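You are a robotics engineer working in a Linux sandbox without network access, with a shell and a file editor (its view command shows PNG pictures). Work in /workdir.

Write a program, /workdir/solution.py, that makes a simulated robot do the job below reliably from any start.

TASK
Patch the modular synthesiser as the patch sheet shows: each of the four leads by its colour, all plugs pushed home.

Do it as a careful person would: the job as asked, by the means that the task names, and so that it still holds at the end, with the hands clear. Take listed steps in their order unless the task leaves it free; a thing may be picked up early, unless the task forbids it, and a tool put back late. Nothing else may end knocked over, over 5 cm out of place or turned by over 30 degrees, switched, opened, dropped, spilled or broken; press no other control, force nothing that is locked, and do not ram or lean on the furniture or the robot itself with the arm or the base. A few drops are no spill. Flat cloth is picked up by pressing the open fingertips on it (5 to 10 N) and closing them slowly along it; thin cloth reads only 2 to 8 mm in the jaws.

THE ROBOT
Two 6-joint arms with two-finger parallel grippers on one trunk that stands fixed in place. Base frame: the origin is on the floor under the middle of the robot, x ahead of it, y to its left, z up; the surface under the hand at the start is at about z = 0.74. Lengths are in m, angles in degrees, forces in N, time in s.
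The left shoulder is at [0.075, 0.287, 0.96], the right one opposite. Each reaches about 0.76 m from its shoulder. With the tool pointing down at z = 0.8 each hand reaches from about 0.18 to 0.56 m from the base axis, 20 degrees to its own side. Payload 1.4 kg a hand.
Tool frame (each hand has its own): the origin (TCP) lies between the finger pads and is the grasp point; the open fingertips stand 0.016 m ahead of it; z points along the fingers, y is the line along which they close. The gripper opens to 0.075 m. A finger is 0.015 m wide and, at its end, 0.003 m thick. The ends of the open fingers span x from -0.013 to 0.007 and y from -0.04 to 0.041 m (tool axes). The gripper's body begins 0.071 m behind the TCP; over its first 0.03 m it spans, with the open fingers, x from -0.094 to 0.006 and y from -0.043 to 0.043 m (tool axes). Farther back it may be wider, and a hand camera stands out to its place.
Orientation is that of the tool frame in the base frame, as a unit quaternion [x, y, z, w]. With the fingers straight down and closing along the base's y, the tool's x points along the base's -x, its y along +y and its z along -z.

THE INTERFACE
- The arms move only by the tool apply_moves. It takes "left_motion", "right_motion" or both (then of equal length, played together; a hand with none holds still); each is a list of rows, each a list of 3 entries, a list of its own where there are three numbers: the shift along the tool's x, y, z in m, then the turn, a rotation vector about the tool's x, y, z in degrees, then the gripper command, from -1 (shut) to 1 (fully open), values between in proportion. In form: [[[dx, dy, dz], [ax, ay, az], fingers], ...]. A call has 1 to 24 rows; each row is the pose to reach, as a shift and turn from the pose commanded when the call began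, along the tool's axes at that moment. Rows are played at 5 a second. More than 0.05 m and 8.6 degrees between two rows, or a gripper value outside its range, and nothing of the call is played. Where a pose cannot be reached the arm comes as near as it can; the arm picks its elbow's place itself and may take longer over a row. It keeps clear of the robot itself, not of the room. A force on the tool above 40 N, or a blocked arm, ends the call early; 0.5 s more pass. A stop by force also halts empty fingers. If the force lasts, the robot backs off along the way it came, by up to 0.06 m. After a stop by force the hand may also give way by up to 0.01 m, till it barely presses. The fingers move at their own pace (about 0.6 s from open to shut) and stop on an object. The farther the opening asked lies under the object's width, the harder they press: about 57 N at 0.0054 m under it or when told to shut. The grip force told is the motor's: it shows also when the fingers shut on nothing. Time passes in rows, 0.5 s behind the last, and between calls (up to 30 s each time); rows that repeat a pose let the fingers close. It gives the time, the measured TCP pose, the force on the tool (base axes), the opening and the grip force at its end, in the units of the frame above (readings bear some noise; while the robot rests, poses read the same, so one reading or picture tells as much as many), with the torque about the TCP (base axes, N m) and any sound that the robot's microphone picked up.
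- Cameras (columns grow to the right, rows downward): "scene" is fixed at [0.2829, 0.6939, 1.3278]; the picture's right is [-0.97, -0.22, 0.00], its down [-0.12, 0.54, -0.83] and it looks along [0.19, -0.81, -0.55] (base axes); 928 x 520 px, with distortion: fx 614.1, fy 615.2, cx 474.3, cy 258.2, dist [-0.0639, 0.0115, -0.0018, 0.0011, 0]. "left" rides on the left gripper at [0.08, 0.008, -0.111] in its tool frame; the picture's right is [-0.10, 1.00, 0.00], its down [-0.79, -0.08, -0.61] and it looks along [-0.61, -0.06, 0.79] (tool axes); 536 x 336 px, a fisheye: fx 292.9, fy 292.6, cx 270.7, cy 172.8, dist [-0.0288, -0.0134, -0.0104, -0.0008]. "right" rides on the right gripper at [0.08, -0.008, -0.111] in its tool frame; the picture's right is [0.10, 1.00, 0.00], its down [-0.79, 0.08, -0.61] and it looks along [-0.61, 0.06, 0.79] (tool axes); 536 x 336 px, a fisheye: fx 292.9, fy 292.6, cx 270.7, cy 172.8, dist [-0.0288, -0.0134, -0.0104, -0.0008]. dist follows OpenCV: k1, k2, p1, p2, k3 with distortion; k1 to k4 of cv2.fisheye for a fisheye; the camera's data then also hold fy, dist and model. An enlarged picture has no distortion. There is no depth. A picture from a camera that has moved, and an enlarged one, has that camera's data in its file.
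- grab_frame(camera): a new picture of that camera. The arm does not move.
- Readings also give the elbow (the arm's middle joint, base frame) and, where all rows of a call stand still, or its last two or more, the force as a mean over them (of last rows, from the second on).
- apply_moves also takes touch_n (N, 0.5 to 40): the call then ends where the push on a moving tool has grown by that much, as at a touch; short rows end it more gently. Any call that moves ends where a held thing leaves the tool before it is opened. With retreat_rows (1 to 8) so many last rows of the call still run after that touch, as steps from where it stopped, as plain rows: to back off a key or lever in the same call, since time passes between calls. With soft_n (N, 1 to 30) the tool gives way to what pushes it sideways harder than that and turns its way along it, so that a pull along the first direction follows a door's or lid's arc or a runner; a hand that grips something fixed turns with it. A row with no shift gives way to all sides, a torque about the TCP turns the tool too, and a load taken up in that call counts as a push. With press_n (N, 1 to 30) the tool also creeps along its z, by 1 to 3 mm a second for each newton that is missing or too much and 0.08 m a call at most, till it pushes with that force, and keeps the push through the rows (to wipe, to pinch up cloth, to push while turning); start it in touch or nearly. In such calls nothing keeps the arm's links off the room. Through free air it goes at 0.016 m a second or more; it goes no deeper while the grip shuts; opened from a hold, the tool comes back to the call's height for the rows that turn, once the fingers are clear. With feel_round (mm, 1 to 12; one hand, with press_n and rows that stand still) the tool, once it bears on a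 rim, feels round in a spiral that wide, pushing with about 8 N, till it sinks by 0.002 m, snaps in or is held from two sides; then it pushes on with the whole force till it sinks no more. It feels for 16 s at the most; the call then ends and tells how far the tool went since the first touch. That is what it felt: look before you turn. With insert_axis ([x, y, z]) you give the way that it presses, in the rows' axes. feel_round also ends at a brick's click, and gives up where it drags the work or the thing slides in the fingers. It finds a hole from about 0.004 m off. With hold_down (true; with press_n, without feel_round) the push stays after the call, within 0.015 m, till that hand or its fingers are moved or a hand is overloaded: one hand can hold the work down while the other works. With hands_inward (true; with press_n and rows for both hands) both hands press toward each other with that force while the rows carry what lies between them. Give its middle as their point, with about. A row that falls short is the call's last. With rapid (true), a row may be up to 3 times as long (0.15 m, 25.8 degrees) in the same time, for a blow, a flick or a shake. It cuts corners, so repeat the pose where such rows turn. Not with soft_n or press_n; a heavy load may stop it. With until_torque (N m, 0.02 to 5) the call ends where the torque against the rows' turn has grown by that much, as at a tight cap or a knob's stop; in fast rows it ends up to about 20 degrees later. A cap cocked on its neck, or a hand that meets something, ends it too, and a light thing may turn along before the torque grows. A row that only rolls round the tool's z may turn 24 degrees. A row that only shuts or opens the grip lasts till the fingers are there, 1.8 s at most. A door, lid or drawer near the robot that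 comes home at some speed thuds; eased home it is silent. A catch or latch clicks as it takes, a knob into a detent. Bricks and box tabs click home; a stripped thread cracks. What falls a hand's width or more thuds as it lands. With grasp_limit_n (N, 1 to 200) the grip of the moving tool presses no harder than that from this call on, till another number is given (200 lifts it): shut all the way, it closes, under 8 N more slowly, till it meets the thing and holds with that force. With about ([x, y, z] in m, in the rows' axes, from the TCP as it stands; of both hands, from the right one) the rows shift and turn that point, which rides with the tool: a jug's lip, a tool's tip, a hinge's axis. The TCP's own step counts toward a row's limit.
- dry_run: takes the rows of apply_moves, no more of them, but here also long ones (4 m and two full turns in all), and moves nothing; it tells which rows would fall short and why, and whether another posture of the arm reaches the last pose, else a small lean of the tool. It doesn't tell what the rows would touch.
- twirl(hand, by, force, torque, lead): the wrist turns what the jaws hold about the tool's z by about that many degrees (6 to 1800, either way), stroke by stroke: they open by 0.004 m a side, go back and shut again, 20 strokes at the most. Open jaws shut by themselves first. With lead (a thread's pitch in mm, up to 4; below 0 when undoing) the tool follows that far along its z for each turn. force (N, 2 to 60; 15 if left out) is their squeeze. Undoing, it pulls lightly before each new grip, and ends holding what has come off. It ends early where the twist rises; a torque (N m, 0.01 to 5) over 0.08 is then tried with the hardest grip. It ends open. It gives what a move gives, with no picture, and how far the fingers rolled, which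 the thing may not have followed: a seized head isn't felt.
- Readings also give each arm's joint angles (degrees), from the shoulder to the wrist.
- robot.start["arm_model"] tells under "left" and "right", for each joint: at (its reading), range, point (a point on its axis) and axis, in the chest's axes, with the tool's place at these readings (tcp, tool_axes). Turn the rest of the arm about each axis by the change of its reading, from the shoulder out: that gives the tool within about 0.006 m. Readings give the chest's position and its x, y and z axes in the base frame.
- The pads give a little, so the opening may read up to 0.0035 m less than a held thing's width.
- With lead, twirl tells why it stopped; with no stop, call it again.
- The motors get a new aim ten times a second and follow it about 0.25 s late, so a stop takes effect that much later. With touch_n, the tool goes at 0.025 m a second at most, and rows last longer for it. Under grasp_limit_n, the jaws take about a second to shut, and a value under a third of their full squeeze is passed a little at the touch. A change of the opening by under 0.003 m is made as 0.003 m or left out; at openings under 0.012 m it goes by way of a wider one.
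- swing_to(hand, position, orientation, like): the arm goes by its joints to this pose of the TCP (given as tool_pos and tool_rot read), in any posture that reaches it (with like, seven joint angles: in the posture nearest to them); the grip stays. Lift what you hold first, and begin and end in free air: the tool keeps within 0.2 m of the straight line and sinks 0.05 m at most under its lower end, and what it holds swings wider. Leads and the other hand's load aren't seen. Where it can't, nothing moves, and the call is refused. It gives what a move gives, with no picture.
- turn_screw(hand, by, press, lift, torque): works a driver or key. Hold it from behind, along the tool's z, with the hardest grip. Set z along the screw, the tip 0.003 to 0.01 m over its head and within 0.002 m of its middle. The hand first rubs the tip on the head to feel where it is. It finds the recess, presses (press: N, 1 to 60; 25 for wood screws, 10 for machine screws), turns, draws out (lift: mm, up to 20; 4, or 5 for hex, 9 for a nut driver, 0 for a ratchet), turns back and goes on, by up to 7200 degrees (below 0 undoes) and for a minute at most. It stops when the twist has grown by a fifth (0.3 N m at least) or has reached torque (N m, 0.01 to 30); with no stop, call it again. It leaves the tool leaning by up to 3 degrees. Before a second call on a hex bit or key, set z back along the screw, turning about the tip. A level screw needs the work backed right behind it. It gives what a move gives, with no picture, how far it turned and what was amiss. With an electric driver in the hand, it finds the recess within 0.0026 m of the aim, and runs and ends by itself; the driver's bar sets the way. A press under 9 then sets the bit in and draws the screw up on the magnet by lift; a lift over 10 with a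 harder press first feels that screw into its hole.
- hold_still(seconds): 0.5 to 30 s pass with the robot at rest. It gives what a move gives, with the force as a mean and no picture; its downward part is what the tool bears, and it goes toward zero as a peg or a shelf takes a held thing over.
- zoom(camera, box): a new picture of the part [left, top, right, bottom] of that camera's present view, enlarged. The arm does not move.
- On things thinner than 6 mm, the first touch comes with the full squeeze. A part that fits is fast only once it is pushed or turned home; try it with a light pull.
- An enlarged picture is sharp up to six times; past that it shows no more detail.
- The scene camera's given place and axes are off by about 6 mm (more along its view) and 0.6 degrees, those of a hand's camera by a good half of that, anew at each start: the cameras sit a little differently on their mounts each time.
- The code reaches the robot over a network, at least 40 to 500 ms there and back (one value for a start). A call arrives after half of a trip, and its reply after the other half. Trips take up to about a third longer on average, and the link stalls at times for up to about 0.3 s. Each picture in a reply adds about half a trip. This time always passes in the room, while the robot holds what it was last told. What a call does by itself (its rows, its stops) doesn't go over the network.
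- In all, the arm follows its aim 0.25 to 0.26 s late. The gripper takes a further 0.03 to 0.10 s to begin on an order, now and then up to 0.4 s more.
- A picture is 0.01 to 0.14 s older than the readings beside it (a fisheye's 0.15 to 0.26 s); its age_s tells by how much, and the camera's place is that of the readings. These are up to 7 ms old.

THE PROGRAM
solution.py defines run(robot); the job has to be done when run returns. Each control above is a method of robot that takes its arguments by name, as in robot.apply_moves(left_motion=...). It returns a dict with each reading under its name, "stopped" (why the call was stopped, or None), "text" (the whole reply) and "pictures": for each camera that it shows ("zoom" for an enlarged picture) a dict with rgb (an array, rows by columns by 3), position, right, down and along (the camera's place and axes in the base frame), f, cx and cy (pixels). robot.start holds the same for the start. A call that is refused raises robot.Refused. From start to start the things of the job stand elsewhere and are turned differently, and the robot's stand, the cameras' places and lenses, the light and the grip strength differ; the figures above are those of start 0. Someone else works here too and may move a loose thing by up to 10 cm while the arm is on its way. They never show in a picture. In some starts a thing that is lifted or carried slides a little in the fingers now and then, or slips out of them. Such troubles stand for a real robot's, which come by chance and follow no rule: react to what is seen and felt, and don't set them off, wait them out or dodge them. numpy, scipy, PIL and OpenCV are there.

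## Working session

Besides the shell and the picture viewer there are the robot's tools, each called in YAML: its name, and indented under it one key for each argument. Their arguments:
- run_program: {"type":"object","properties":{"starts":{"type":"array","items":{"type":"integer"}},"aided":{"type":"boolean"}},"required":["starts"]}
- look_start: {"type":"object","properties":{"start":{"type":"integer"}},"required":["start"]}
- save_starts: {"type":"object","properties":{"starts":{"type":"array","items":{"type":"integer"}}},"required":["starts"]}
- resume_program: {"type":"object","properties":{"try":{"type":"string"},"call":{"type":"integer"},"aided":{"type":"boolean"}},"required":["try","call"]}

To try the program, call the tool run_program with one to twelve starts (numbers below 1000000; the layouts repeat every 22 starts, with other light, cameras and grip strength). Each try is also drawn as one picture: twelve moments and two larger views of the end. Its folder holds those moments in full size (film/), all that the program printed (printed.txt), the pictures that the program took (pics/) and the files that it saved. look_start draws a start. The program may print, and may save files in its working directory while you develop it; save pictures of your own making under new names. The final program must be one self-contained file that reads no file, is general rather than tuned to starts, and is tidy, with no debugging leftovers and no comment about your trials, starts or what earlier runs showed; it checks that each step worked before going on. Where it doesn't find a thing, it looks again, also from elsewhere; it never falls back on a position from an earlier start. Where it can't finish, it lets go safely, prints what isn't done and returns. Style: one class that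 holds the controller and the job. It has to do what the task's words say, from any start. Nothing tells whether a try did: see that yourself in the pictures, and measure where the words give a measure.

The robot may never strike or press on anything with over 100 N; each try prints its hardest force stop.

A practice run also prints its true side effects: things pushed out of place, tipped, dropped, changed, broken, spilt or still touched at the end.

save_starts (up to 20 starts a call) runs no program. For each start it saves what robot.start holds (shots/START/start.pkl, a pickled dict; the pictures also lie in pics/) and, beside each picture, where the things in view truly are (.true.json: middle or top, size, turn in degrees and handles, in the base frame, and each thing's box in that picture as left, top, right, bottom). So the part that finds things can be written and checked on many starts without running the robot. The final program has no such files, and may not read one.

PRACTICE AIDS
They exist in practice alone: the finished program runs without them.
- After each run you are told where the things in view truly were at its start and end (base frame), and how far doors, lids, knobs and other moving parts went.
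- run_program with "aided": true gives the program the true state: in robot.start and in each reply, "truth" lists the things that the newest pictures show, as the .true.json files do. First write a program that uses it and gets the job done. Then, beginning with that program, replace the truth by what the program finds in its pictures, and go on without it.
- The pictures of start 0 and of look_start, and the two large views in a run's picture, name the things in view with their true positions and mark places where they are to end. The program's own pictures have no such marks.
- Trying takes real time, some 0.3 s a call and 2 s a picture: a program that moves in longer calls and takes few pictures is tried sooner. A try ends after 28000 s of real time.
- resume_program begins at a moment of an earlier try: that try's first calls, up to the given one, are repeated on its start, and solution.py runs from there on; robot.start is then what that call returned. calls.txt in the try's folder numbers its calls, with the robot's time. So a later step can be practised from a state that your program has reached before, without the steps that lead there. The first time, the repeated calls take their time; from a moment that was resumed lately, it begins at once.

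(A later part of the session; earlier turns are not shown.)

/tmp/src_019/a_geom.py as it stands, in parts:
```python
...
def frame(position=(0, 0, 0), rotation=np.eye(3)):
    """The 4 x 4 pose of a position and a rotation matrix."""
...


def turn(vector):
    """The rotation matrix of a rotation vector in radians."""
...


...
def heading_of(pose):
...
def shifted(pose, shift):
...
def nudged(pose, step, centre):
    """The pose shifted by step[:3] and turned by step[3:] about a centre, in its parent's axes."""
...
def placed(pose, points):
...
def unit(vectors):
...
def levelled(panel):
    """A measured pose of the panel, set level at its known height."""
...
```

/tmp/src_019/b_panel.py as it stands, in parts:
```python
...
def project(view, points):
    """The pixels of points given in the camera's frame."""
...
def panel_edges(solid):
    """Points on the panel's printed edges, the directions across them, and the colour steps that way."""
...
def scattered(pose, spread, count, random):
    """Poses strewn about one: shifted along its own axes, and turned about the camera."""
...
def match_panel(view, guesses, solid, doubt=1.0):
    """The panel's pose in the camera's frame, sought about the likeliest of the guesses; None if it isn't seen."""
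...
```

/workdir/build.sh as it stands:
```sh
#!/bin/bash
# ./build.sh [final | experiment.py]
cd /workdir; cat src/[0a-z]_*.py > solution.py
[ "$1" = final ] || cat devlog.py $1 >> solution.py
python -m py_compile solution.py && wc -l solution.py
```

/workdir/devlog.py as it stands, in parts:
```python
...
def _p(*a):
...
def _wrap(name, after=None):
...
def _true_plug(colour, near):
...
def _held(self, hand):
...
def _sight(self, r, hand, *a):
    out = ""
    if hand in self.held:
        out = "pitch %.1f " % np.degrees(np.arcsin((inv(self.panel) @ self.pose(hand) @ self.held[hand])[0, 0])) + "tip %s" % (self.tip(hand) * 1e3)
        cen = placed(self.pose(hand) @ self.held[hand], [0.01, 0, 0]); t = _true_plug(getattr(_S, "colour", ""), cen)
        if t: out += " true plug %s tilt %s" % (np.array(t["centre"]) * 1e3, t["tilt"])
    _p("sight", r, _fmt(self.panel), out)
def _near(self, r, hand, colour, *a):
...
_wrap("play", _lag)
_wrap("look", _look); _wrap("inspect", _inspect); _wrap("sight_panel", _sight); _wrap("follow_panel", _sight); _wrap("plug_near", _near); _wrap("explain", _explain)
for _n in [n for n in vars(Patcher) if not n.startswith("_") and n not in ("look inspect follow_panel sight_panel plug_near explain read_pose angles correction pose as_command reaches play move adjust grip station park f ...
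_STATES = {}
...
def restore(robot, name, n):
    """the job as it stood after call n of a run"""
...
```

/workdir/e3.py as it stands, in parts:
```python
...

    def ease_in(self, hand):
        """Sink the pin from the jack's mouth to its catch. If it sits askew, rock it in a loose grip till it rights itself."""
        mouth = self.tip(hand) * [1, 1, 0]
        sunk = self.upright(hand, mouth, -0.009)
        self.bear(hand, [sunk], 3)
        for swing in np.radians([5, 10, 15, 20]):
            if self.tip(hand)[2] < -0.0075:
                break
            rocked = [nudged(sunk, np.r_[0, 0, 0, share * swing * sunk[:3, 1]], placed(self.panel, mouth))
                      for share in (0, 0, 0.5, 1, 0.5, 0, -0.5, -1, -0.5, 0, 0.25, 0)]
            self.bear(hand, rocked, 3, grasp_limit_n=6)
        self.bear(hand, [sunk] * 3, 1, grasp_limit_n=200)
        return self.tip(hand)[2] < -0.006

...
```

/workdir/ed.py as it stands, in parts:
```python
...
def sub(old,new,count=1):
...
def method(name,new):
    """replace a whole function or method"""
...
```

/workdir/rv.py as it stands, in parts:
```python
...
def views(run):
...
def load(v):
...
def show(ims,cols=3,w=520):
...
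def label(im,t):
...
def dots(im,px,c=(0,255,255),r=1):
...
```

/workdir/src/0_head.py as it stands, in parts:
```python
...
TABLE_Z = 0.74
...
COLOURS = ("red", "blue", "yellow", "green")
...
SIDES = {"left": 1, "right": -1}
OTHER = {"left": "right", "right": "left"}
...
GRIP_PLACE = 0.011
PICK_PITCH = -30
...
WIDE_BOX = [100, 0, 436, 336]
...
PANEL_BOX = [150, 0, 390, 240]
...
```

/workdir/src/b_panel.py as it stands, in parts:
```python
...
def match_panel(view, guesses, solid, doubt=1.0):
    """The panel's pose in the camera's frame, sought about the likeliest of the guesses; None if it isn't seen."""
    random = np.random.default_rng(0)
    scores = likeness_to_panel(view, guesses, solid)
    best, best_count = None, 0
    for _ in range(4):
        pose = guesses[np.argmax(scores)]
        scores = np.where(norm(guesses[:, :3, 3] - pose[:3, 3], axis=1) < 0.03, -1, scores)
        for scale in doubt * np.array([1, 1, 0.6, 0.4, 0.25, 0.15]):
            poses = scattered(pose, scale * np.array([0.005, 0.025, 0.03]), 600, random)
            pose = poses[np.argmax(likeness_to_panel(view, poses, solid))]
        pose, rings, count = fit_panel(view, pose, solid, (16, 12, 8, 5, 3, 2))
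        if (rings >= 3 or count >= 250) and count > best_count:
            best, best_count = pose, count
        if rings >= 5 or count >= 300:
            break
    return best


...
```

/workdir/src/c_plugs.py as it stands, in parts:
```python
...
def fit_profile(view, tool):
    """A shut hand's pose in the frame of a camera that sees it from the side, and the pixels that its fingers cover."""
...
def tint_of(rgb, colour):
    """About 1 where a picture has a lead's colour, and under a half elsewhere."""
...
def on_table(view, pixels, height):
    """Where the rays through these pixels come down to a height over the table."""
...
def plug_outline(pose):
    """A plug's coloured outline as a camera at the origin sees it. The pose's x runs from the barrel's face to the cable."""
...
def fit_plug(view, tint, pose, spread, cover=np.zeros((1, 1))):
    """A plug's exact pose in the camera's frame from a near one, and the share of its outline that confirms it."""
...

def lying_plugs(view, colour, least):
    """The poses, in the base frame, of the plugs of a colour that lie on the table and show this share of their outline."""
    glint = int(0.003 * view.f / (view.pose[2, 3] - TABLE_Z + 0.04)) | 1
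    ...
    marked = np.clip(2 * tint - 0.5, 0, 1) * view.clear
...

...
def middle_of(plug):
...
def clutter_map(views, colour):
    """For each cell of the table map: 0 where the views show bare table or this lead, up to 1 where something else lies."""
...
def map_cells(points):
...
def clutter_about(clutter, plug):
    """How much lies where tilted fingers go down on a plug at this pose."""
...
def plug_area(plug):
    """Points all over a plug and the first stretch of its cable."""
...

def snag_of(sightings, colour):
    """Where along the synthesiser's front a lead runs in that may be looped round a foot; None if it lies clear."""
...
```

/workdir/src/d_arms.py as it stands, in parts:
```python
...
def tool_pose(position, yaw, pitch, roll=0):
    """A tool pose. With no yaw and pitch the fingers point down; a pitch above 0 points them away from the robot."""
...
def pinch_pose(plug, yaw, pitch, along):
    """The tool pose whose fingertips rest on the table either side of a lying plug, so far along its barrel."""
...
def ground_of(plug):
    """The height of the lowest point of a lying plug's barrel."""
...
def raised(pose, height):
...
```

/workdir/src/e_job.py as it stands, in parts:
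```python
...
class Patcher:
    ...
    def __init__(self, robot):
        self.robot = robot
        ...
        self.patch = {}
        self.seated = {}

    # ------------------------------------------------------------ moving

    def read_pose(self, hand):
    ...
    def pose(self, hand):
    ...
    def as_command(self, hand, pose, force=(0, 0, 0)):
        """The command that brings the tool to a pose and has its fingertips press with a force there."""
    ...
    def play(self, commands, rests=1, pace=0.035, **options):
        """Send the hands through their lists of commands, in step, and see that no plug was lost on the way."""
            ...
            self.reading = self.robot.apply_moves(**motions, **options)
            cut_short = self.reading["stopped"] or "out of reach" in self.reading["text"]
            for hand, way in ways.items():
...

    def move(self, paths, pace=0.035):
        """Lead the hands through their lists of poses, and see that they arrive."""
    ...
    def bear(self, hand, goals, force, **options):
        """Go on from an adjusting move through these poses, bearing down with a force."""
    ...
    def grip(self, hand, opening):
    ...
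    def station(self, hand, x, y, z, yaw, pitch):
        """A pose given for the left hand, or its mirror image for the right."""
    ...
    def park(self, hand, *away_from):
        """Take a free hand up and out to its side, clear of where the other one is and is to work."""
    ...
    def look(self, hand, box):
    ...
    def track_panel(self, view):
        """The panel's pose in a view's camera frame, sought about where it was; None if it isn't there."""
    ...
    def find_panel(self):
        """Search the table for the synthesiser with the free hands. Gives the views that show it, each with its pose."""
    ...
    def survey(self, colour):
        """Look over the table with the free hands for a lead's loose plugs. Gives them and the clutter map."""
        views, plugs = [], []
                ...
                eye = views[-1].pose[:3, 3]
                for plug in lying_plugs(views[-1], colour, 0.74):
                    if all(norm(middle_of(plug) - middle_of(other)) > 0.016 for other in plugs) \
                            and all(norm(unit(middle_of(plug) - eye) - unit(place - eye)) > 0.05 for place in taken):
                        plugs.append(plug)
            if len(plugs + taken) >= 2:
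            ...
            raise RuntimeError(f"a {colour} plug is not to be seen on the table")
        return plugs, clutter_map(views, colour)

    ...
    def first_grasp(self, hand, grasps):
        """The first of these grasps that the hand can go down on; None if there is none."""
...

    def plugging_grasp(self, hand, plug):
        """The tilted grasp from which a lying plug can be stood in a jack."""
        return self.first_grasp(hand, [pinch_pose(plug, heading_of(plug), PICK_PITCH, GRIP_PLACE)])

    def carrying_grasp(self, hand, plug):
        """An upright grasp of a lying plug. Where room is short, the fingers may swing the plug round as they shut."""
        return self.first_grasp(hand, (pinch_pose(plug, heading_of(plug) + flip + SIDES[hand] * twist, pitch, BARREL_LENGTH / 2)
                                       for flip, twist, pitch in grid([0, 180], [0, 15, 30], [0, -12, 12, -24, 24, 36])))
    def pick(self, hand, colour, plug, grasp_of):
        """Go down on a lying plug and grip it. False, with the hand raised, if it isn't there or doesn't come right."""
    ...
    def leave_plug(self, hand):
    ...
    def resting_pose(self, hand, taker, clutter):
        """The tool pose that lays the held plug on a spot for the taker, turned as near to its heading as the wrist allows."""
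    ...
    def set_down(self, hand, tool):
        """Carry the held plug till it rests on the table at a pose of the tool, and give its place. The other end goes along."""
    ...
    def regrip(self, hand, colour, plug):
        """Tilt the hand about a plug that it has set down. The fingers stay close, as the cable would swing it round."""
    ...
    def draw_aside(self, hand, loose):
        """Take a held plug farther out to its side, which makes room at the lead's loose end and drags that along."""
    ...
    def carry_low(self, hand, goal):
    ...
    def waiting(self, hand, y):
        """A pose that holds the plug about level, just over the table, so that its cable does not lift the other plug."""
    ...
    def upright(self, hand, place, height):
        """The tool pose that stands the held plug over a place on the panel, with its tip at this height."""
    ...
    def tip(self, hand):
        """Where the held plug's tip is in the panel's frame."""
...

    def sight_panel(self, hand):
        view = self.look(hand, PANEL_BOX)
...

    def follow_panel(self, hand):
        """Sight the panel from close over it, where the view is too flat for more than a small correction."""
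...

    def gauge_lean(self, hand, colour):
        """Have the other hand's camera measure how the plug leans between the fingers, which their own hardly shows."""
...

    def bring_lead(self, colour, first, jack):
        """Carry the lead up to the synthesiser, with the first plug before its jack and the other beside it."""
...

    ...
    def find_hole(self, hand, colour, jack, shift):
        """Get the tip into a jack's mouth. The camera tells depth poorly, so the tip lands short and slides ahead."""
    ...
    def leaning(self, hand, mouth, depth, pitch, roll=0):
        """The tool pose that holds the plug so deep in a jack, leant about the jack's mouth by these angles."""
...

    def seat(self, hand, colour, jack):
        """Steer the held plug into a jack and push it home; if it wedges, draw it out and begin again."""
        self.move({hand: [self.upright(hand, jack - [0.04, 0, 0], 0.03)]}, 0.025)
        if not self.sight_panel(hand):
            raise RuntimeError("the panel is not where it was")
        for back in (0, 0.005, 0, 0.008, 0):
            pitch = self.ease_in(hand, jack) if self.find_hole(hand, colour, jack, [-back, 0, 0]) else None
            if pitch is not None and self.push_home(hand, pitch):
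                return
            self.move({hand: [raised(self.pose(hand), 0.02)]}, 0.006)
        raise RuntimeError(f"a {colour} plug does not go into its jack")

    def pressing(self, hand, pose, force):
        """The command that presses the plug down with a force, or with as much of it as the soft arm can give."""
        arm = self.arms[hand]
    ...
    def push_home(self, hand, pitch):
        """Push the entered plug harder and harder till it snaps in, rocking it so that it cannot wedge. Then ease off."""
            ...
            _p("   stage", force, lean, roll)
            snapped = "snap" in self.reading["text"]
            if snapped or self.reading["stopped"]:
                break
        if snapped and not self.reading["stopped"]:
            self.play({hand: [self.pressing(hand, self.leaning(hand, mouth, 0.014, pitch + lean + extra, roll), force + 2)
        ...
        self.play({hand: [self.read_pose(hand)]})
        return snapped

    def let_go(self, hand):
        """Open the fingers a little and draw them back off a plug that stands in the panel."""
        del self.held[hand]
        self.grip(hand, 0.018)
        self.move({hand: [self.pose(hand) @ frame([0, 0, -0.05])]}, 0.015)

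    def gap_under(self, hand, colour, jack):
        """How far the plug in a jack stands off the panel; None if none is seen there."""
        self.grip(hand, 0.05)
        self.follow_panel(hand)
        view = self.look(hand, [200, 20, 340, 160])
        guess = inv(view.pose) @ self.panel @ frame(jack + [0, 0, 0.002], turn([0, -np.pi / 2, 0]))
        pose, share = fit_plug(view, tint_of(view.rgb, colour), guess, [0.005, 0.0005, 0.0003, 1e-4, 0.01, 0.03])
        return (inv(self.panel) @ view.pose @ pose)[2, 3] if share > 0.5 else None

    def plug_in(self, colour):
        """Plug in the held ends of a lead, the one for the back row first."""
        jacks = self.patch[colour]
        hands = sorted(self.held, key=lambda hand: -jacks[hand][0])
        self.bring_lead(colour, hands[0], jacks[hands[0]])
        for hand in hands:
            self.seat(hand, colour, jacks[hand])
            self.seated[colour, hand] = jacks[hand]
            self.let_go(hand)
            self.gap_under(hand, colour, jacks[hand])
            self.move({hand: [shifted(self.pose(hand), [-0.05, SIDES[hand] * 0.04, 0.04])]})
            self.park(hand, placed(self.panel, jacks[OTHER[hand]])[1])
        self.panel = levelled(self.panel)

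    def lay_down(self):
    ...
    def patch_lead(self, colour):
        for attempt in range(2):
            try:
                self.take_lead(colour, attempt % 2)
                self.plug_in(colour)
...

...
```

View /workdir/view/m.png

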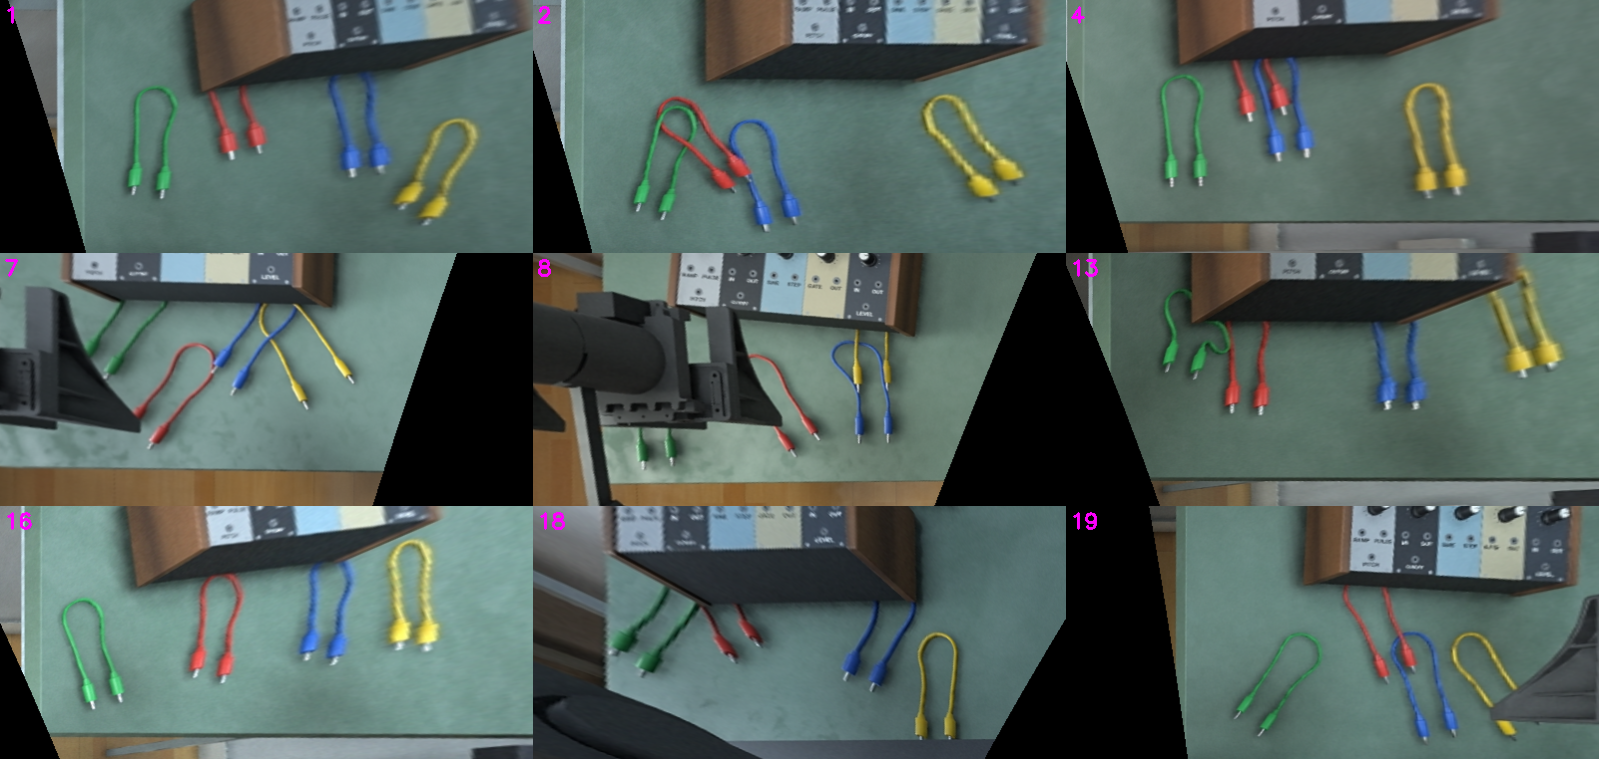

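```bash
cd /workdir && ls runs/022_start101 runs/022_start101/film; python tc.py 022_start101 158 22 | cut -c1-190 | grep -v dry; cat runs/022_start101/printed.txt | tail -5
```

```text
runs/022_start101:
calls.txt
film
film.png
lag.pkl
pics
printed.txt
solution.py
states.pkl
trace.txt
views.pkl

runs/022_start101/film:
00_0s.png
01_16s.png
02_36s.png
03_47s.png
04_65s.png
05_82s.png
06_103s.png
07_122s.png
08_144s.png
09_161s.png
10_196s.png
11_219s.png
158 4 l [371.3 -98.9 759.5] [1.5 9.9 -1] F[1.2 -0.8 2.1] w9.0 g58
159 inspect True [26.7 0.1 6] axis -12.5 0.0
159 < shut_on True
159 < pick True
159 > pull_free left -0.1255
160 2 r [321.4 -370.9 969.4] [-5.8 -1.1 0.1] F[0.6 -0.6 -0.8] w75.0 g0
161 3 l [376.3 -98.7 792.3] [1.7 10.5 -0.8] F[1.4 1.1 -1.4] w9.0 g58
162 2 l [378.3 -98.4 799.2] [2 10.8 -0.8] F[1.9 1.3 -2.6] w9.0 g58
163 24 l [446 -57.4 858.8] [-10.2 18 -0.7] F[6.6 -6.1 -6.4] w8.4 g58
164 4 l [445.5 -55.9 872.1] [-10.3 17 -0.1] F[-1 0.5 -9.3] w8.4 g58
165 24 l [445.7 -58.2 1012.1] [-14.1 35.4 2.7] F[4.8 -6.8 -7.9] w8.4 g59
166 11 l [448.9 -61.2 1078.1] [-17.6 43.9 4.7] F[2.4 -2.5 -8.9] w8.4 g58
167 2 l [448.9 -61.2 1078] [-17.6 43.9 4.7] F[1.6 -2.1 -7.7] w8.4 g58
168 2 l [448.9 -61.2 1078.1] [-17.6 43.9 4.7] F[1.7 -2.9 -8.8] w8.4 g58
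169 2 l [448.8 -61.2 1078.1] [-17.6 43.9 4.7] F[1.6 -2.7 -9.1] w8.4 g58
169 ! pull_free RuntimeError('the lead does not come out from under the synthesiser')
169 ! take_plug RuntimeError('the lead does not come out from under the synthesiser')
169 ! take_lead RuntimeError('the lead does not come out from under the synthesiser')
169 > lay_down
170 2 l [448.8 -61.2 1078.1] [-17.6 43.9 4.7] F[1.2 -2.3 -7.5] w8.4 g58 r [321.5 -371.1 969.4] [-5.8 -1.1 0.1] F[-0.1 0.5 -1.1] w75.0 g0
171 3 r [318 -337 968.8] [-5.7 -1.3 -0.2] F[0.6 0.3 0.8] w75.0 g0
172 23 l [377.5 56.6 781] [25.7 48.7 -15.1] F[-0.6 0.3 1.9] w8.4 g57
The blue lead: the lead does not come out from under the synthesiser.
FAILED RuntimeError('the left hand did not get where it was sent')
calls 173 real 427
```

```bash
cd /workdir && python - <<'E'
exec(open('rv.py').read().split("if __name__")[0])
show([cv2.imread('runs/022_start101/film/'+f)[...,::-1] for f in ('10_196s.png','11_219s.png')],2,640)
E
tail -14 runs/022_start101/calls.txt | cut -c1-150
```

```text
160 187.7 s apply_moves
161 189.0 s apply_moves
162 190.2 s apply_moves
163 195.9 s apply_moves
164 197.4 s apply_moves
165 203.0 s apply_moves
166 205.9 s apply_moves
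167 207.0 s apply_moves
168 208.2 s apply_moves
169 209.3 s apply_moves
170 210.4 s apply_moves
171 211.8 s apply_moves
172 217.2 s apply_moves
173 218.9 s apply_moves
```

View /workdir/view/m.png

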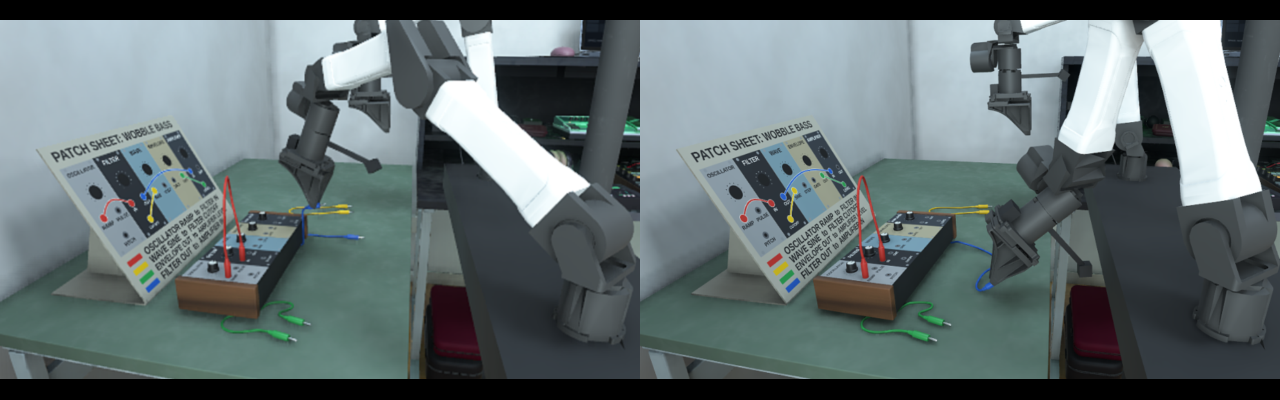

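```bash
cd /workdir && grep -l "slipped\|leaves the tool\|left the" runs/*/trace.txt | head; grep -h "stopped in\|heard" runs/02*/trace.txt | sed 's/.*\(stopped in.*\|heard.*\)/\1/' | sed 's/[0-9.]\+/N/g' | cut -c1-110 | sort | uniq -c | sort -rn | head; cat > t31.py <<'E'
exec(open('rv.py').read().split("if __name__")[0])
v=load(views('022_start108')[136]); g=inv(v.pose)@v.panel
p,r,c=fit_panel(v,g,True,(12,8,5,3,2)); print(r,c,(v.pose@p)[:3,3],v.panel[:3,3])
_f=fit_panel
def fit_panel(*a):
    r=_f(*a); print(' ',r[1:],(v.pose@r[0])[:3,3]); return r
match_panel(v, scattered(g, [0.004, 0.02, 0.03], 1500, np.random.default_rng(0)), True)
import re
for d in sorted(glob.glob('runs/022*')):
    V=views(d.split('/')[1]); L=open(d+'/trace.txt').read().split('\n'); out=[]
    for l in L:
        if re.match(r' *\d+ +sight (True|False)',l):
            v=load(V[int(l.split()[0])]); p,r,c=_f(v,inv(v.pose)@v.panel,True,(12,8,5,3,2)); out.append((r,c))
    print(out)
E
python t31.py
```

```text
     22 heard: snap']
      2 stopped in row N (left hand): the arm was blocked; the commanded pose is now the measured one']
      2 heard: snap', 'stops so far: N']
      1 stopped in row N (right hand): the force on the tool passed its limit at N N (the readings are from after the 
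      1 stopped in row N (right hand): the arm was blocked (forearm on something outside); the commanded pose is now t
      1 stopped in row N (left hand): the arm was blocked (arm near the other arm); the commanded pose is now the meas
0 71 [0.512 0.063 0.799] [0.508 0.068 0.802]
  (2, 97) [0.496 0.059 0.799]
  (0, 76) [0.52  0.059 0.798]
  (0, 64) [0.513 0.064 0.799]
  (2, 95) [0.493 0.059 0.799]
[(6, 234), (6, 201)]
[(7, 243), (7, 243)]
[(8, 247), (6, 226), (8, 307), (7, 270), (6, 248), (7, 282), (0, 76), (4, 203)]
[]
[(0, 50), (0, 71)]
[(0, 45), (0, 83), (8, 319), (7, 269), (1, 129), (7, 305), (0, 83), (4, 210)]
[(7, 243)]
[(7, 248), (0, 82), (8, 258), (7, 301)]
```

```bash
cd /workdir && cat > t32.py <<'E'
exec(open('rv.py').read().split("if __name__")[0])
import re
ims=[]
for d in sorted(glob.glob('runs/'+sys.argv[1]+'*')):
    V=views(d.split('/')[1]); L=open(d+'/trace.txt').read().split('\n')
    for i,l in enumerate(L):
        if '> gap_under' in l:
            c=l.split()[4]; jack=np.array([float(x) for x in re.findall(r'-?[\d.]+',l.split('[')[1])])/1e3
            v=load(V[int(l.split()[0])+3]); g=inv(v.pose)@v.panel@frame(jack+[0,0,0.001],turn([0,-np.pi/2,0]))
            p,s=fit_plug(v,tint_of(v.rgb,c),g,[0.004,0.002,0.0003,1e-4,0.01,0.03]); r=((inv(v.panel)@v.pose@p)[:3,3]-jack)*1e3
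            print(d[-3:],v.n,c,r.round(1),round(s,2),end=' | ')
            im=label(v.rgb,f'{d[-3:]} {v.n}'); dots(im,project(v,plug_outline(g)[0]),(255,0,255),2); dots(im,project(v,placed(inv(v.pose)@v.panel,panel_edges(True)[0])),(255,255,0),1); ims.append(im)
show(ims[:12],4,300)
E
python t32.py 022
```

```text
101 105 red [-0.   1.8  1.7] 0.98 | 101 139 red [ 0.  -0.2  0. ] 0.98 | 102 117 red [-0.   1.9  2. ] 0.97 | 105 111 red [-0.   0.6  4.5] 0.79 | 105 178 red [ 0.  -0.3  0.4] 1.0 | 105 358 blue [ 0.  -1.1  4.4] 1.0 | 105 390 blue [ 0.  -1.3  0.5] 1.0 | 105 565 yellow [ 0.  -0.  -0.1] 0.95 | 105 593 yellow [0.  0.  4.3] 0.97 | 105 787 green [ 0.  -0.1  3.7] 0.95 | 105 818 green [ 0.  -1.9  0.2] 0.97 | 108 132 red [ 0.  -1.1  1. ] 1.0 | 109 113 red [-0.   0.4  1.4] 0.21 | 109 144 red [ 0.  -0.1  0. ] 0.95 | 109 231 blue [-0.   0.1  0.1] 0.98 | 109 267 blue [ 0.  -2.2  0.6] 1.0 | 109 369 yellow [-0.   0.9  3.2] 1.0 | 109 395 yellow [0.  0.  0.1] 1.0 | 109 507 green [-0.   0.  -0.1] 0.98 | 109 537 green [ 0.  -0.9  0.3] 0.91 | 117 169 red [-0.  0. -0.] 1.0 | 117 194 red [-0.  -1.6  1.2] 1.0 | 117 415 blue [-0.  -0.  -0.1] 1.0 | 117 440 blue [-0.  -1.6  3. ] 1.0 | 
```

View /workdir/view/m.png

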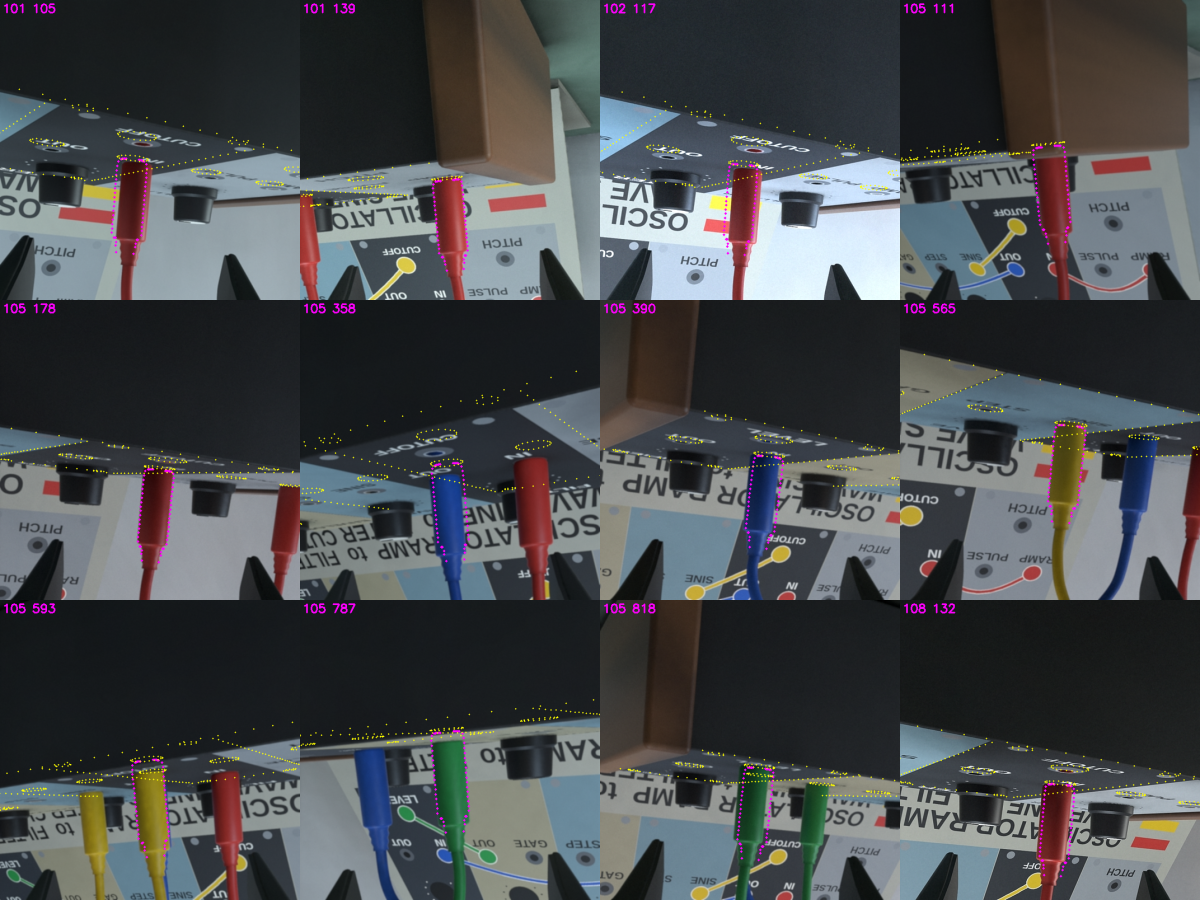

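```bash
cd /workdir && cat > x1.py <<'E'
def experiment(robot):
    j = restore(robot, "022_start101", 165); h = "left"
    j.move({"right": [tool_pose([0.36, -0.3, 0.9], 45, 40), tool_pose([0.43, -0.24, 0.80], 62, 50)]})
    def lifted(height, y=-0.1, x=-0.087):
        return j.panel @ tool_pose([x, y, height], -10, max(25, 10 + 140 * height))
    def go(*a):
        j.play({h: [j.as_command(h, lifted(*a))]}, pace=0.007)
        _p("at", a, (lifted(*a)[:3, 3] - j.pose(h)[:3, 3]) * 1e3, j.reading["left_force"])
        j.look("right", [170, 40, 370, 240])
        return j.pose(h)[2, 3] > lifted(*a)[2, 3] - 0.014
    go(0.27); go(0.31)
    for a in [(0.35,), (0.35, -0.02), (0.35, -0.17), (0.2,), (0.35,), (0.40,)]:
        if go(*a) and a[0] > 0.3: break
E
./build.sh x1.py
```

```text
1445 solution.py
```

resume_program:
  try: "022_start101"
  call: 165
  aided: true

```text
start 101: the program ran to its end; ended at 218 s after 10 calls; force stops 0; side effects: ms blue lead a is still touched; picture: runs/023_start101/film.png
truly, at the start (base frame, m): red synthesiser lead middle [0.456, 0.112, 0.743]; red patch plug middle [0.366, 0.14, 0.745], turned -94.0 degrees; red patch plug middle [0.363, 0.096, 0.745], turned -94.0 degrees; yellow synthesiser lead middle [0.514, -0.3, 0.743]; yellow patch plug middle [0.42, -0.3, 0.745], turned -77.0 degrees; yellow patch plug middle [0.43, -0.342, 0.745], turned -77.0 degrees; green synthesiser lead middle [0.484, 0.191, 0.742]; green patch plug middle [0.428, 0.235, 0.745], turned -104.0 degrees; green patch plug middle [0.417, 0.192, 0.745], turned -104.0 degrees; blue synthesiser lead middle [0.463, -0.117, 0.743]; blue patch plug middle [0.372, -0.096, 0.745], turned -90.0 degrees; blue patch plug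 middle [0.372, -0.14, 0.745], turned -90.0 degrees; filter knob middle [0.571, 0.097, 0.805], turned to 0.0 degrees (shut -135.0, open 135.0); oscillator knob middle [0.571, 0.157, 0.805], turned to 0.0 degrees (shut -135.0, open 135.0); wave knob middle [0.571, 0.037, 0.805], turned to 0.0 degrees (shut -135.0, open 135.0); modular synthesiser middle [0.549, 0.037, 0.77], turned -90.0 degrees
truly, at the end (base frame, m): red synthesiser lead middle [0.543, 0.143, 0.899]; red patch plug middle [0.542, 0.175, 0.808], turned -85.0 degrees; red patch plug middle [0.539, 0.115, 0.808], turned -49.0 degrees; yellow synthesiser lead middle [0.514, -0.3, 0.743]; yellow patch plug middle [0.42, -0.3, 0.745], turned -77.0 degrees; yellow patch plug middle [0.43, -0.342, 0.745], turned -77.0 degrees; green synthesiser lead middle [0.484, 0.193, 0.742]; green patch plug middle [0.428, 0.235, 0.745], turned -103.0 degrees; green patch plug middle [0.416, 0.195, 0.745], turned -103.0 degrees; blue synthesiser lead middle [0.478, 0.041, 1.002]; blue patch plug middle [0.469, 0.012, 1.14], turned -90.0 degrees; blue patch plug middle [0.459, 0.057, 0.851], turned 92.0 degrees; amplifier knob middle [0.562, -0.082, 0.805], turned to -0.0 degrees (shut -135.0, open 135.0); envelope knob middle [0.565, -0.022, 0.805], turned to -0.0 degrees (shut -135.0, open 135.0); modular synthesiser middle [0.547, 0.039, 0.77], turned -93.0 degrees; wave knob middle [0.569, 0.038, 0.805], turned to -0.0 degrees (shut -135.0, open 135.0)
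truly, parts that move: filter knob turns from -135 (shut) to 135 (open) degrees: 0 at the start, 0 to 0 on the way, 0 at the end; oscillator knob turns from -135 (shut) to 135 (open) degrees: 0 at the start, 0 to 0 on the way, 0 at the end; wave knob turns from -135 (shut) to 135 (open) degrees: 0 at the start, 0 to 0 on the way, -0 at the end; amplifier knob turns from -135 (shut) to 135 (open) degrees: 0 at the start, 0 to 0 on the way, -0 at the end; envelope knob turns from -135 (shut) to 135 (open) degrees: 0 at the start, 0 to 0 on the way, -0 at the end
calls 175 real 336
```

```bash
cd /workdir && python tc.py 023 0 | cut -c1-170; python rv.py 023 4 300 160-190
```

```text
167 15 r [433.3 -233.9 800.9] [53.7 50.6 5.7] F[-0.1 -0.2 -1.2] w75.0 g0
168 3 l [444.7 -56.4 1007.2] [-14.2 34.2 3.1] F[-2.9 3.6 -12.2] w8.4 g58
168 at (0.27,) [18.7 -3.7 56.4] [-2.9, 3.6, -12.2]
170 7 l [451.2 -59.3 1058.8] [-14.1 42.1 2.4] F[4.9 -6.7 -3.5] w8.4 g58
170 at (0.31,) [12.8 -0.9 44.1] [4.9, -6.7, -3.5]
172 7 l [451 -62.4 1077.7] [-17.3 44.2 4.3] F[1.2 -2.6 -9.8] w8.4 g58
172 at (0.35,) [13.2 2.2 64.8] [1.2, -2.6, -9.8]
174 13 l [464.7 18.8 1147.3] [-9.3 56.2 -2.1] F[0.6 -0.3 1] w8.4 g58
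174 at (0.35, -0.02) [0.5 -0.4 -4.4] [0.6, -0.3, 1.0]

[169, 171, 173, 175]
```

View /workdir/view/m.png

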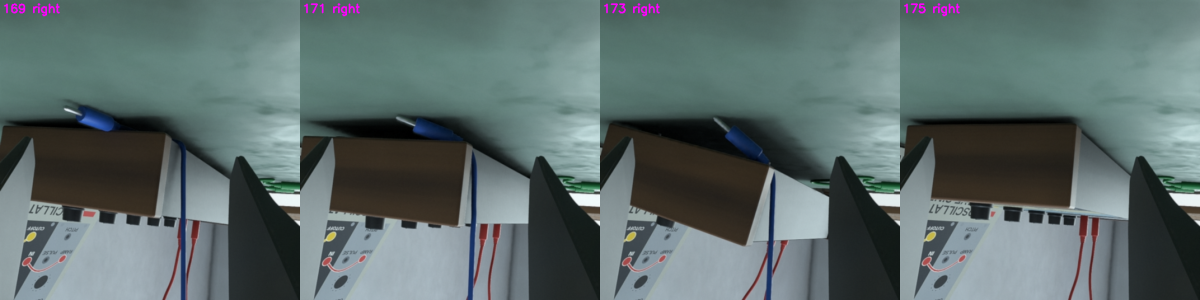

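```bash
cd /workdir && cat > /tmp/p.py <<'E'
from ed import *
sub("if (rings >= 3 or count >= 250) and count > best_count:","if (rings >= 2 and count >= 80 or count >= 250) and count > best_count:")
sub('''def lying_plugs(view, colour, least):''','''def fit_held_plug(view, colour, tool, held):
    """A plug's pose in the frame of a tool that is seen from the side; None unless it is near to the one expected."""
    tool, cover = fit_profile(view, tool)
    tint = tint_of(view.rgb, colour)
    for leans in ((0,), (-0.25, 0.25)):
        pose, share = max((fit_plug(view, tint, tool @ nudged(held, [0, 0, deeper, 0, lean, 0], middle_of(held)),
                                    [0.004, 1e-4, 0.003, 1e-4, 0.15, 1e-3], cover)
                           for lean, deeper in product(leans, (0, 0.0035, -0.0035))), key=lambda fit: fit[1])
        if share > 0.35:
            return inv(tool) @ pose
    return None


def lying_plugs(view, colour, least):''')
sub('''def snag_of(sightings, colour):''','''def touches_others(view, colour, panel):
    """Whether a view shows this lead against or across another one, in front of the synthesiser."""
    others = np.any([tint_of(view.rgb, other) > 0.6 for other in COLOURS if other != colour], 0)
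    meetings = ndimage.binary_dilation(others, iterations=4) & (tint_of(view.rgb, colour) * view.clear > 0.6)
    x, y, _ = placed(inv(panel), on_table(view, np.argwhere(meetings)[:, ::-1], 0)).T
    return np.sum((np.abs(x + 0.2) < 0.135) & (np.abs(y) < 0.5)) > 3


def snag_of(sightings, colour):''')
sub('''        self.seated = {}

''','''        self.seated = {}
        self.snapped = False

''')
sub('''            cut_short = self''','''            self.snapped |= "snap" in self.reading["text"]
            cut_short = self''')
sub('''Gives them and the clutter map."""''','''Gives them and the views."""''')
sub('''                for plug in lying_plugs(views[-1], colour, 0.74):
''','''                for plug in lying_plugs(views[-1], colour, 0.74):
                    ray = middle_of(plug) - eye
                    plug = shifted(plug, ray * (TABLE_Z - ground_of(plug)) / ray[2])
''')
sub("        return plugs, clutter_map(views, colour)","        return plugs, views")
method('plugging_grasp','''
    def plugging_grasp(self, hand, plug):
        """The tilted grasp from which a lying plug can be stood in a jack."""
        if abs(heading_of(plug)) > 65:
            return None
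        return self.first_grasp(hand, [pinch_pose(plug, heading_of(plug), PICK_PITCH, GRIP_PLACE)])
''')
method('pull_free','''
    def pull_up(self, hand, snag):
        """Lift a lead by one end till it hangs free. If it is looped round a foot, the case rocks and lets it go."""
        def lifted(height, y):
            x = -0.087 if snag else min(placed(inv(self.panel), start[:3, 3])[0], -0.12)
            return self.panel @ tool_pose([x, y, height], -SIDES[hand] * 10, max(25, 10 + 140 * height))

        def comes_up(*goals):
            self.play({hand: [self.as_command(hand, lifted(*goal)) for goal in goals]}, pace=0.007 if snag else 0.012)
            return self.pose(hand)[2, 3] > lifted(*goals[-1])[2, 3] - 0.014

        start = self.pose(hand)
        foot = np.clip(snag or placed(inv(self.panel), start[:3, 3])[1], -0.1, 0.1)
        self.park(OTHER[hand], lifted(0, foot)[1, 3], lifted(0, -0.5 * foot)[1, 3], -SIDES[hand] * 0.08)
        self.move({hand: [raised(start, 0.04)]})
        comes_up((0.03, foot), (0.15, foot), (0.33, 0.1 * foot))
        if not any(comes_up((0.35, part * foot)) for part in (0, 0, -0.5, 1, -0.5, 0)):
            comes_up((0.2, foot))
            self.move({hand: [shifted(lifted(0, foot), [-0.06, 0, 0])]}, 0.015)
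            raise RuntimeError("the lead does not come out from under the synthesiser")

    def lay_out(self, hand):
        """Lower a hanging lead along a curve, so that it lies on top of the others with both plugs toward the robot."""
        self.move({hand: [self.station(hand, x, y, TABLE_Z + height, yaw, pitch) for x, y, height, yaw, pitch in (
            (0.3, -0.06, 0.38, -15, 40), (0.3, -0.06, 0.31, -15, 25), (0.37, -0.05, 0.22, -10, 20), (0.4, 0.02, 0.13, 0, 15),
            (0.36, 0.09, 0.07, 10, 5), (0.3, 0.11, 0.035, 10, 0))]}, 0.015)
        del self.held[hand]
        self.leave_plug(hand)

    def choose_plug(self, hand, colour, attempt):
        """Look for the loose plug on this hand's side. Gives it, the hand that is to fetch it, and the clutter map."""
        plugs, views = self.survey(colour)
        clutter = clutter_map(views, colour)
        *others, plug = sorted(plugs, key=lambda other: SIDES[hand] * other[1, 3])
        for other in others:
            clutter[map_cells(plug_area(other))] = 1
        far = -SIDES[hand] * plug[1, 3] > (0.05 if attempt % 2 else 0.17)
        carrier = OTHER[hand] if far and not self.held else hand
        self.park(OTHER[carrier], plug[1, 3])
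        return plug, carrier, clutter

    def untangle(self, hand, colour, snag):
        """Lift a lead out from under the synthesiser or other leads, and lay it down afresh."""
        for attempt in range(4):
            plug, carrier, _ = self.choose_plug(hand, colour, attempt)
            if self.pick(carrier, colour, plug, self.carrying_grasp):
                self.pull_up(carrier, snag)
                self.lay_out(carrier)
                return
        raise RuntimeError(f"no hand got hold of a {colour} plug")
''')
method('take_plug','''
    def take_plug(self, hand, colour):
        """Get the lead's end on this hand's side into the hand, held for plugging."""
        at_once = True
        for attempt in range(6):
            plug, carrier, clutter = self.choose_plug(hand, colour, attempt)
            if at_once and carrier == hand and clutter_about(clutter, plug) < 3 and self.plugging_grasp(hand, plug) is not None:
                if self.pick(hand, colour, plug, self.plugging_grasp):
                    return
                at_once = False
            elif self.pick(carrier, colour, plug, self.carrying_grasp):
                at_once = True
                forwards = self.held[carrier][0, 0] < 0
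                plug = self.set_down(carrier, self.resting_pose(carrier, hand, clutter))
                if carrier != hand or not forwards:
                    self.leave_plug(carrier)
                elif self.regrip(hand, colour, plug):
                    return
            elif self.held:
                self.draw_aside(OTHER[hand], plug)
        raise RuntimeError(f"the {hand} hand got no hold of a {colour} plug")
''')
method('take_lead','''
    def take_lead(self, colour, attempt):
        """Get one end of a lead into each hand. The hand farther from it goes first and draws it toward the middle."""
        snag = snag_of(self.find_panel(), colour)
        plugs, views = self.survey(colour)
        first = "right" if (snag or sum(plug[1, 3] for plug in plugs)) > 0 else "left"
        if snag or attempt % 3 == 2 or any(touches_others(view, colour, self.panel) for view in views):
            self.untangle(first, colour, snag)
        first = OTHER[first] if attempt % 2 else first
        self.take_plug(first, colour)
        self.carry_low(first, self.waiting(first, 0.11))
        self.take_plug(OTHER[first], colour)
''')
method('sight_panel','''
    def sight_panel(self, hand, box):
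        """Take the panel's pose from a fresh view of this hand. Gives the view; None if it doesn't show the panel."""
        view = self.look(hand, box)
        pose = self.track_panel(view)
        if pose is None:
            return None
        self.panel = view.pose @ pose
        return view
''')
method('gauge_lean','''
    def gauge(self, colour):
        """Hold the hands side by side, so that each one's camera measures how the other's plug leans between the fingers."""
        middle = placed(self.panel, np.mean(list(self.patch[colour].values()), 0))[1]
        for x, apart, yaw in ((0.39, 0.07, 25), (0.37, 0.08, 28)):
            self.move({hand: [tool_pose([x, middle + side * apart, 0.88], -side * yaw, 50)] for hand, side in SIDES.items()}, 0.025)
            if all([self.measure_lean(hand, colour) for hand in self.held]):
                return
        raise RuntimeError(f"a {colour} plug does not sit right in the fingers")

    def measure_lean(self, hand, colour):
        watcher = OTHER[hand]
        focus, *middle = self.lens[watcher]
        x, y, z = placed(self.mount[watcher] @ inv(self.pose(watcher)), middle_of(self.pose(hand) @ self.held[hand]))
        centre = middle + focus * np.arctan2(np.hypot(x, y), z) * unit(np.array([x, y]))
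        view = self.look(watcher, np.rint(np.r_[centre - 45, centre + 45]).astype(int).tolist())
        held = fit_held_plug(view, colour, inv(view.pose) @ self.pose(hand), self.held[hand])
        if held is not None:
            self.held[hand] = held
        return held is not None
''')
method('bring_lead','''
    def lift_lead(self, colour):
        """Raise both plugs from the table and bring them before their jacks."""
        middle = np.mean([self.pose(hand)[1, 3] for hand in SIDES] + [placed(self.panel, jack)[1] for jack in self.patch[colour].values()])
        self.move({hand: [raised(self.pose(hand), 0.83 - self.pose(hand)[2, 3]), tool_pose([0.35, middle + side * 0.08, 0.87], 0, 10)]
                   for hand, side in SIDES.items()}, 0.025)

    def approach(self, hand, jack):
        """Bring a plug before its jack and sight the panel from there. The other hand keeps beside it, or out of the way."""
        other = OTHER[hand]
        self.park(other, placed(self.panel, jack)[1])
        beside = {other: [self.upright(other, np.array([-0.09, jack[1] + SIDES[other] * 0.14, 0]), 0.035)]} if other in self.held else {}
        for back, height in ((0.04, 0.03), (0.07, 0.06), (0.04, 0.04), (0.1, 0.09), (0.04, 0.05)):
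            self.move({hand: [self.upright(hand, jack - [back, 0, 0], height)], **beside}, 0.025)
            if (self.sight_panel(hand, PANEL_BOX) or self.sight_panel(hand, WIDE_BOX)) and back < 0.05:
                return
        raise RuntimeError("the panel is not where it was")
''')
method('ease_in','''
    def ease_in(self, hand):
        """Sink the pin from the jack's mouth to its catch. Gives the lean at which it went; None if it sticks."""
        for pitch, force in ((0, 4), (0, 7), (3, 7), (-3, 7), (6, 7), (-6, 7)):
            self.bear(hand, [self.leaning(hand, self.tip(hand) * [1, 1, 0], 0.006, pitch)] * 2, force)
            self.follow_panel(hand)
            if self.tip(hand)[2] < -0.0045:
                return pitch
        return None
''')
method('seat','''
    def seat(self, hand, colour, jack):
        """Steer the held plug into a jack and push it home. If it wedges, draw it out, measure it again and begin anew."""
        self.snapped = False
        for back in (0, 0.003, 0, 0.006, 0, 0.003):
            self.approach(hand, jack)
            pitch = self.ease_in(hand) if self.find_hole(hand, colour, jack, [-back, 0, 0]) else None
            if self.snapped or pitch is not None and self.push_home(hand, pitch):
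                return
            self.move({hand: [raised(self.pose(hand), 0.025)]}, 0.006)
            self.move({hand: [self.upright(hand, np.array([-0.08, jack[1], 0]), 0.03)]}, 0.025)
            self.gauge(colour)
        raise RuntimeError(f"a {colour} plug does not go into its jack")
''')
sub('''            snapped = "snap" in self.reading["text"]
            if snapped or''','''            if self.snapped or''')
sub("        if snapped and not","        if self.snapped and not")
sub("        return snapped","        return self.snapped")
method('let_go','''
    def let_go(self, hand):
        """Open the fingers a little and draw them back off a plug that stands in the panel."""
        del self.held[hand]
        self.grip(hand, 0.018)
        self.move({hand: [self.pose(hand) @ frame([0, 0, -0.05])]}, 0.015)
        self.opening[hand] = 0.05
        self.move({hand: [shifted(self.pose(hand), [-0.01, 0, 0.04])]})
''')
method('gap_under','''
    def gap_under(self, hand, colour, jack):
        """How far the plug in a jack stands off the panel; None if none is seen there."""
        view = self.sight_panel(hand, PANEL_BOX) or self.sight_panel(hand, WIDE_BOX)
        if view is None:
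            return None
        guess = inv(view.pose) @ self.panel @ frame(jack + [0, 0, 0.002], turn([0, -np.pi / 2, 0]))
        pose, share = fit_plug(view, tint_of(view.rgb, colour), guess, [0.005, 0.0005, 0.0003, 1e-4, 0.01, 0.03])
        return (inv(self.panel) @ view.pose @ pose)[2, 3] if share > 0.5 else None
''')
method('plug_in','''
    def plug_in(self, colour):
        """Plug in the held ends of a lead, the one for the back row first."""
        jacks = self.patch[colour]
        self.lift_lead(colour)
        self.gauge(colour)
        for hand in sorted(self.held, key=lambda hand: -jacks[hand][0]):
            self.seat(hand, colour, jacks[hand])
            self.seated[colour, hand] = jacks[hand]
            self.let_go(hand)
            self.gap_under(hand, colour, jacks[hand])
            self.move({hand: [shifted(self.pose(hand), [-0.04, SIDES[hand] * 0.04, 0.01])]})
        self.panel = levelled(self.panel)
''')
sub("self.take_lead(colour, attempt % 2)","self.take_lead(colour, attempt)")
sub("        for attempt in range(2):\n            try:","        for attempt in range(3):\n            try:")
sub('''_wrap("look", _look);''','''def _lean(self, r, hand, colour):
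    t = _true_plug(colour, self.pose(hand)[:3, 3]); _S.colour = colour
    _p("lean", r, _held(self, hand), "tilt %.1f" % np.degrees(np.arccos((self.pose(hand) @ self.held[hand])[2, 0])), t and t["tilt"])
_wrap("measure_lean", _lean)
_wrap("look", _look);''')
sub('"look inspect follow_panel','"measure_lean choose_plug look inspect follow_panel')
sub('_p("sight", r, ','_p("sight", r is not None, ')
E
PYTHONPATH=. python /tmp/p.py && ./build.sh && cat > t33.py <<'E'
exec(open('rv.py').read().split("if __name__")[0])
import re
for d in sorted(glob.glob('runs/01[89]*')+glob.glob('runs/022*')):
    try: V=views(d.split('/')[1])
    except Exception: continue
    L=open(d+'/trace.txt').read().split('\n'); out=[]
    l=next((l for l in L if '> survey' in l),None)
    if l is None or int(l.split()[0])>30: continue
    n=int(l.split()[0]); vs=[load(V[k]) for k in (n+2,n+3) if k in V]
    print(d[5:],int(d.split('start')[1])%22,[c for c in COLOURS if any(touches_others(v,c,v.panel) for v in vs)],end=' | ')
E
python t33.py
```

```text
1501 solution.py
018_start0 0 [] | 018_start15 15 [] | 018_start5 5 [] | 018_start9 9 [] | 019_start101 13 ['red', 'green'] | 019_start102 14 [] | 019_start104 16 [] | 019_start105 17 [] | 019_start106 18 ['green'] | 019_start107 19 ['red', 'blue'] | 019_start108 20 [] | 019_start109 21 [] | 022_start101 13 ['red', 'green'] | 022_start102 14 [] | 022_start105 17 [] | 022_start106 18 ['green'] | 022_start108 20 [] | 022_start109 21 [] | 022_start111 1 [] | 022_start117 7 ['red', 'blue'] | 
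```

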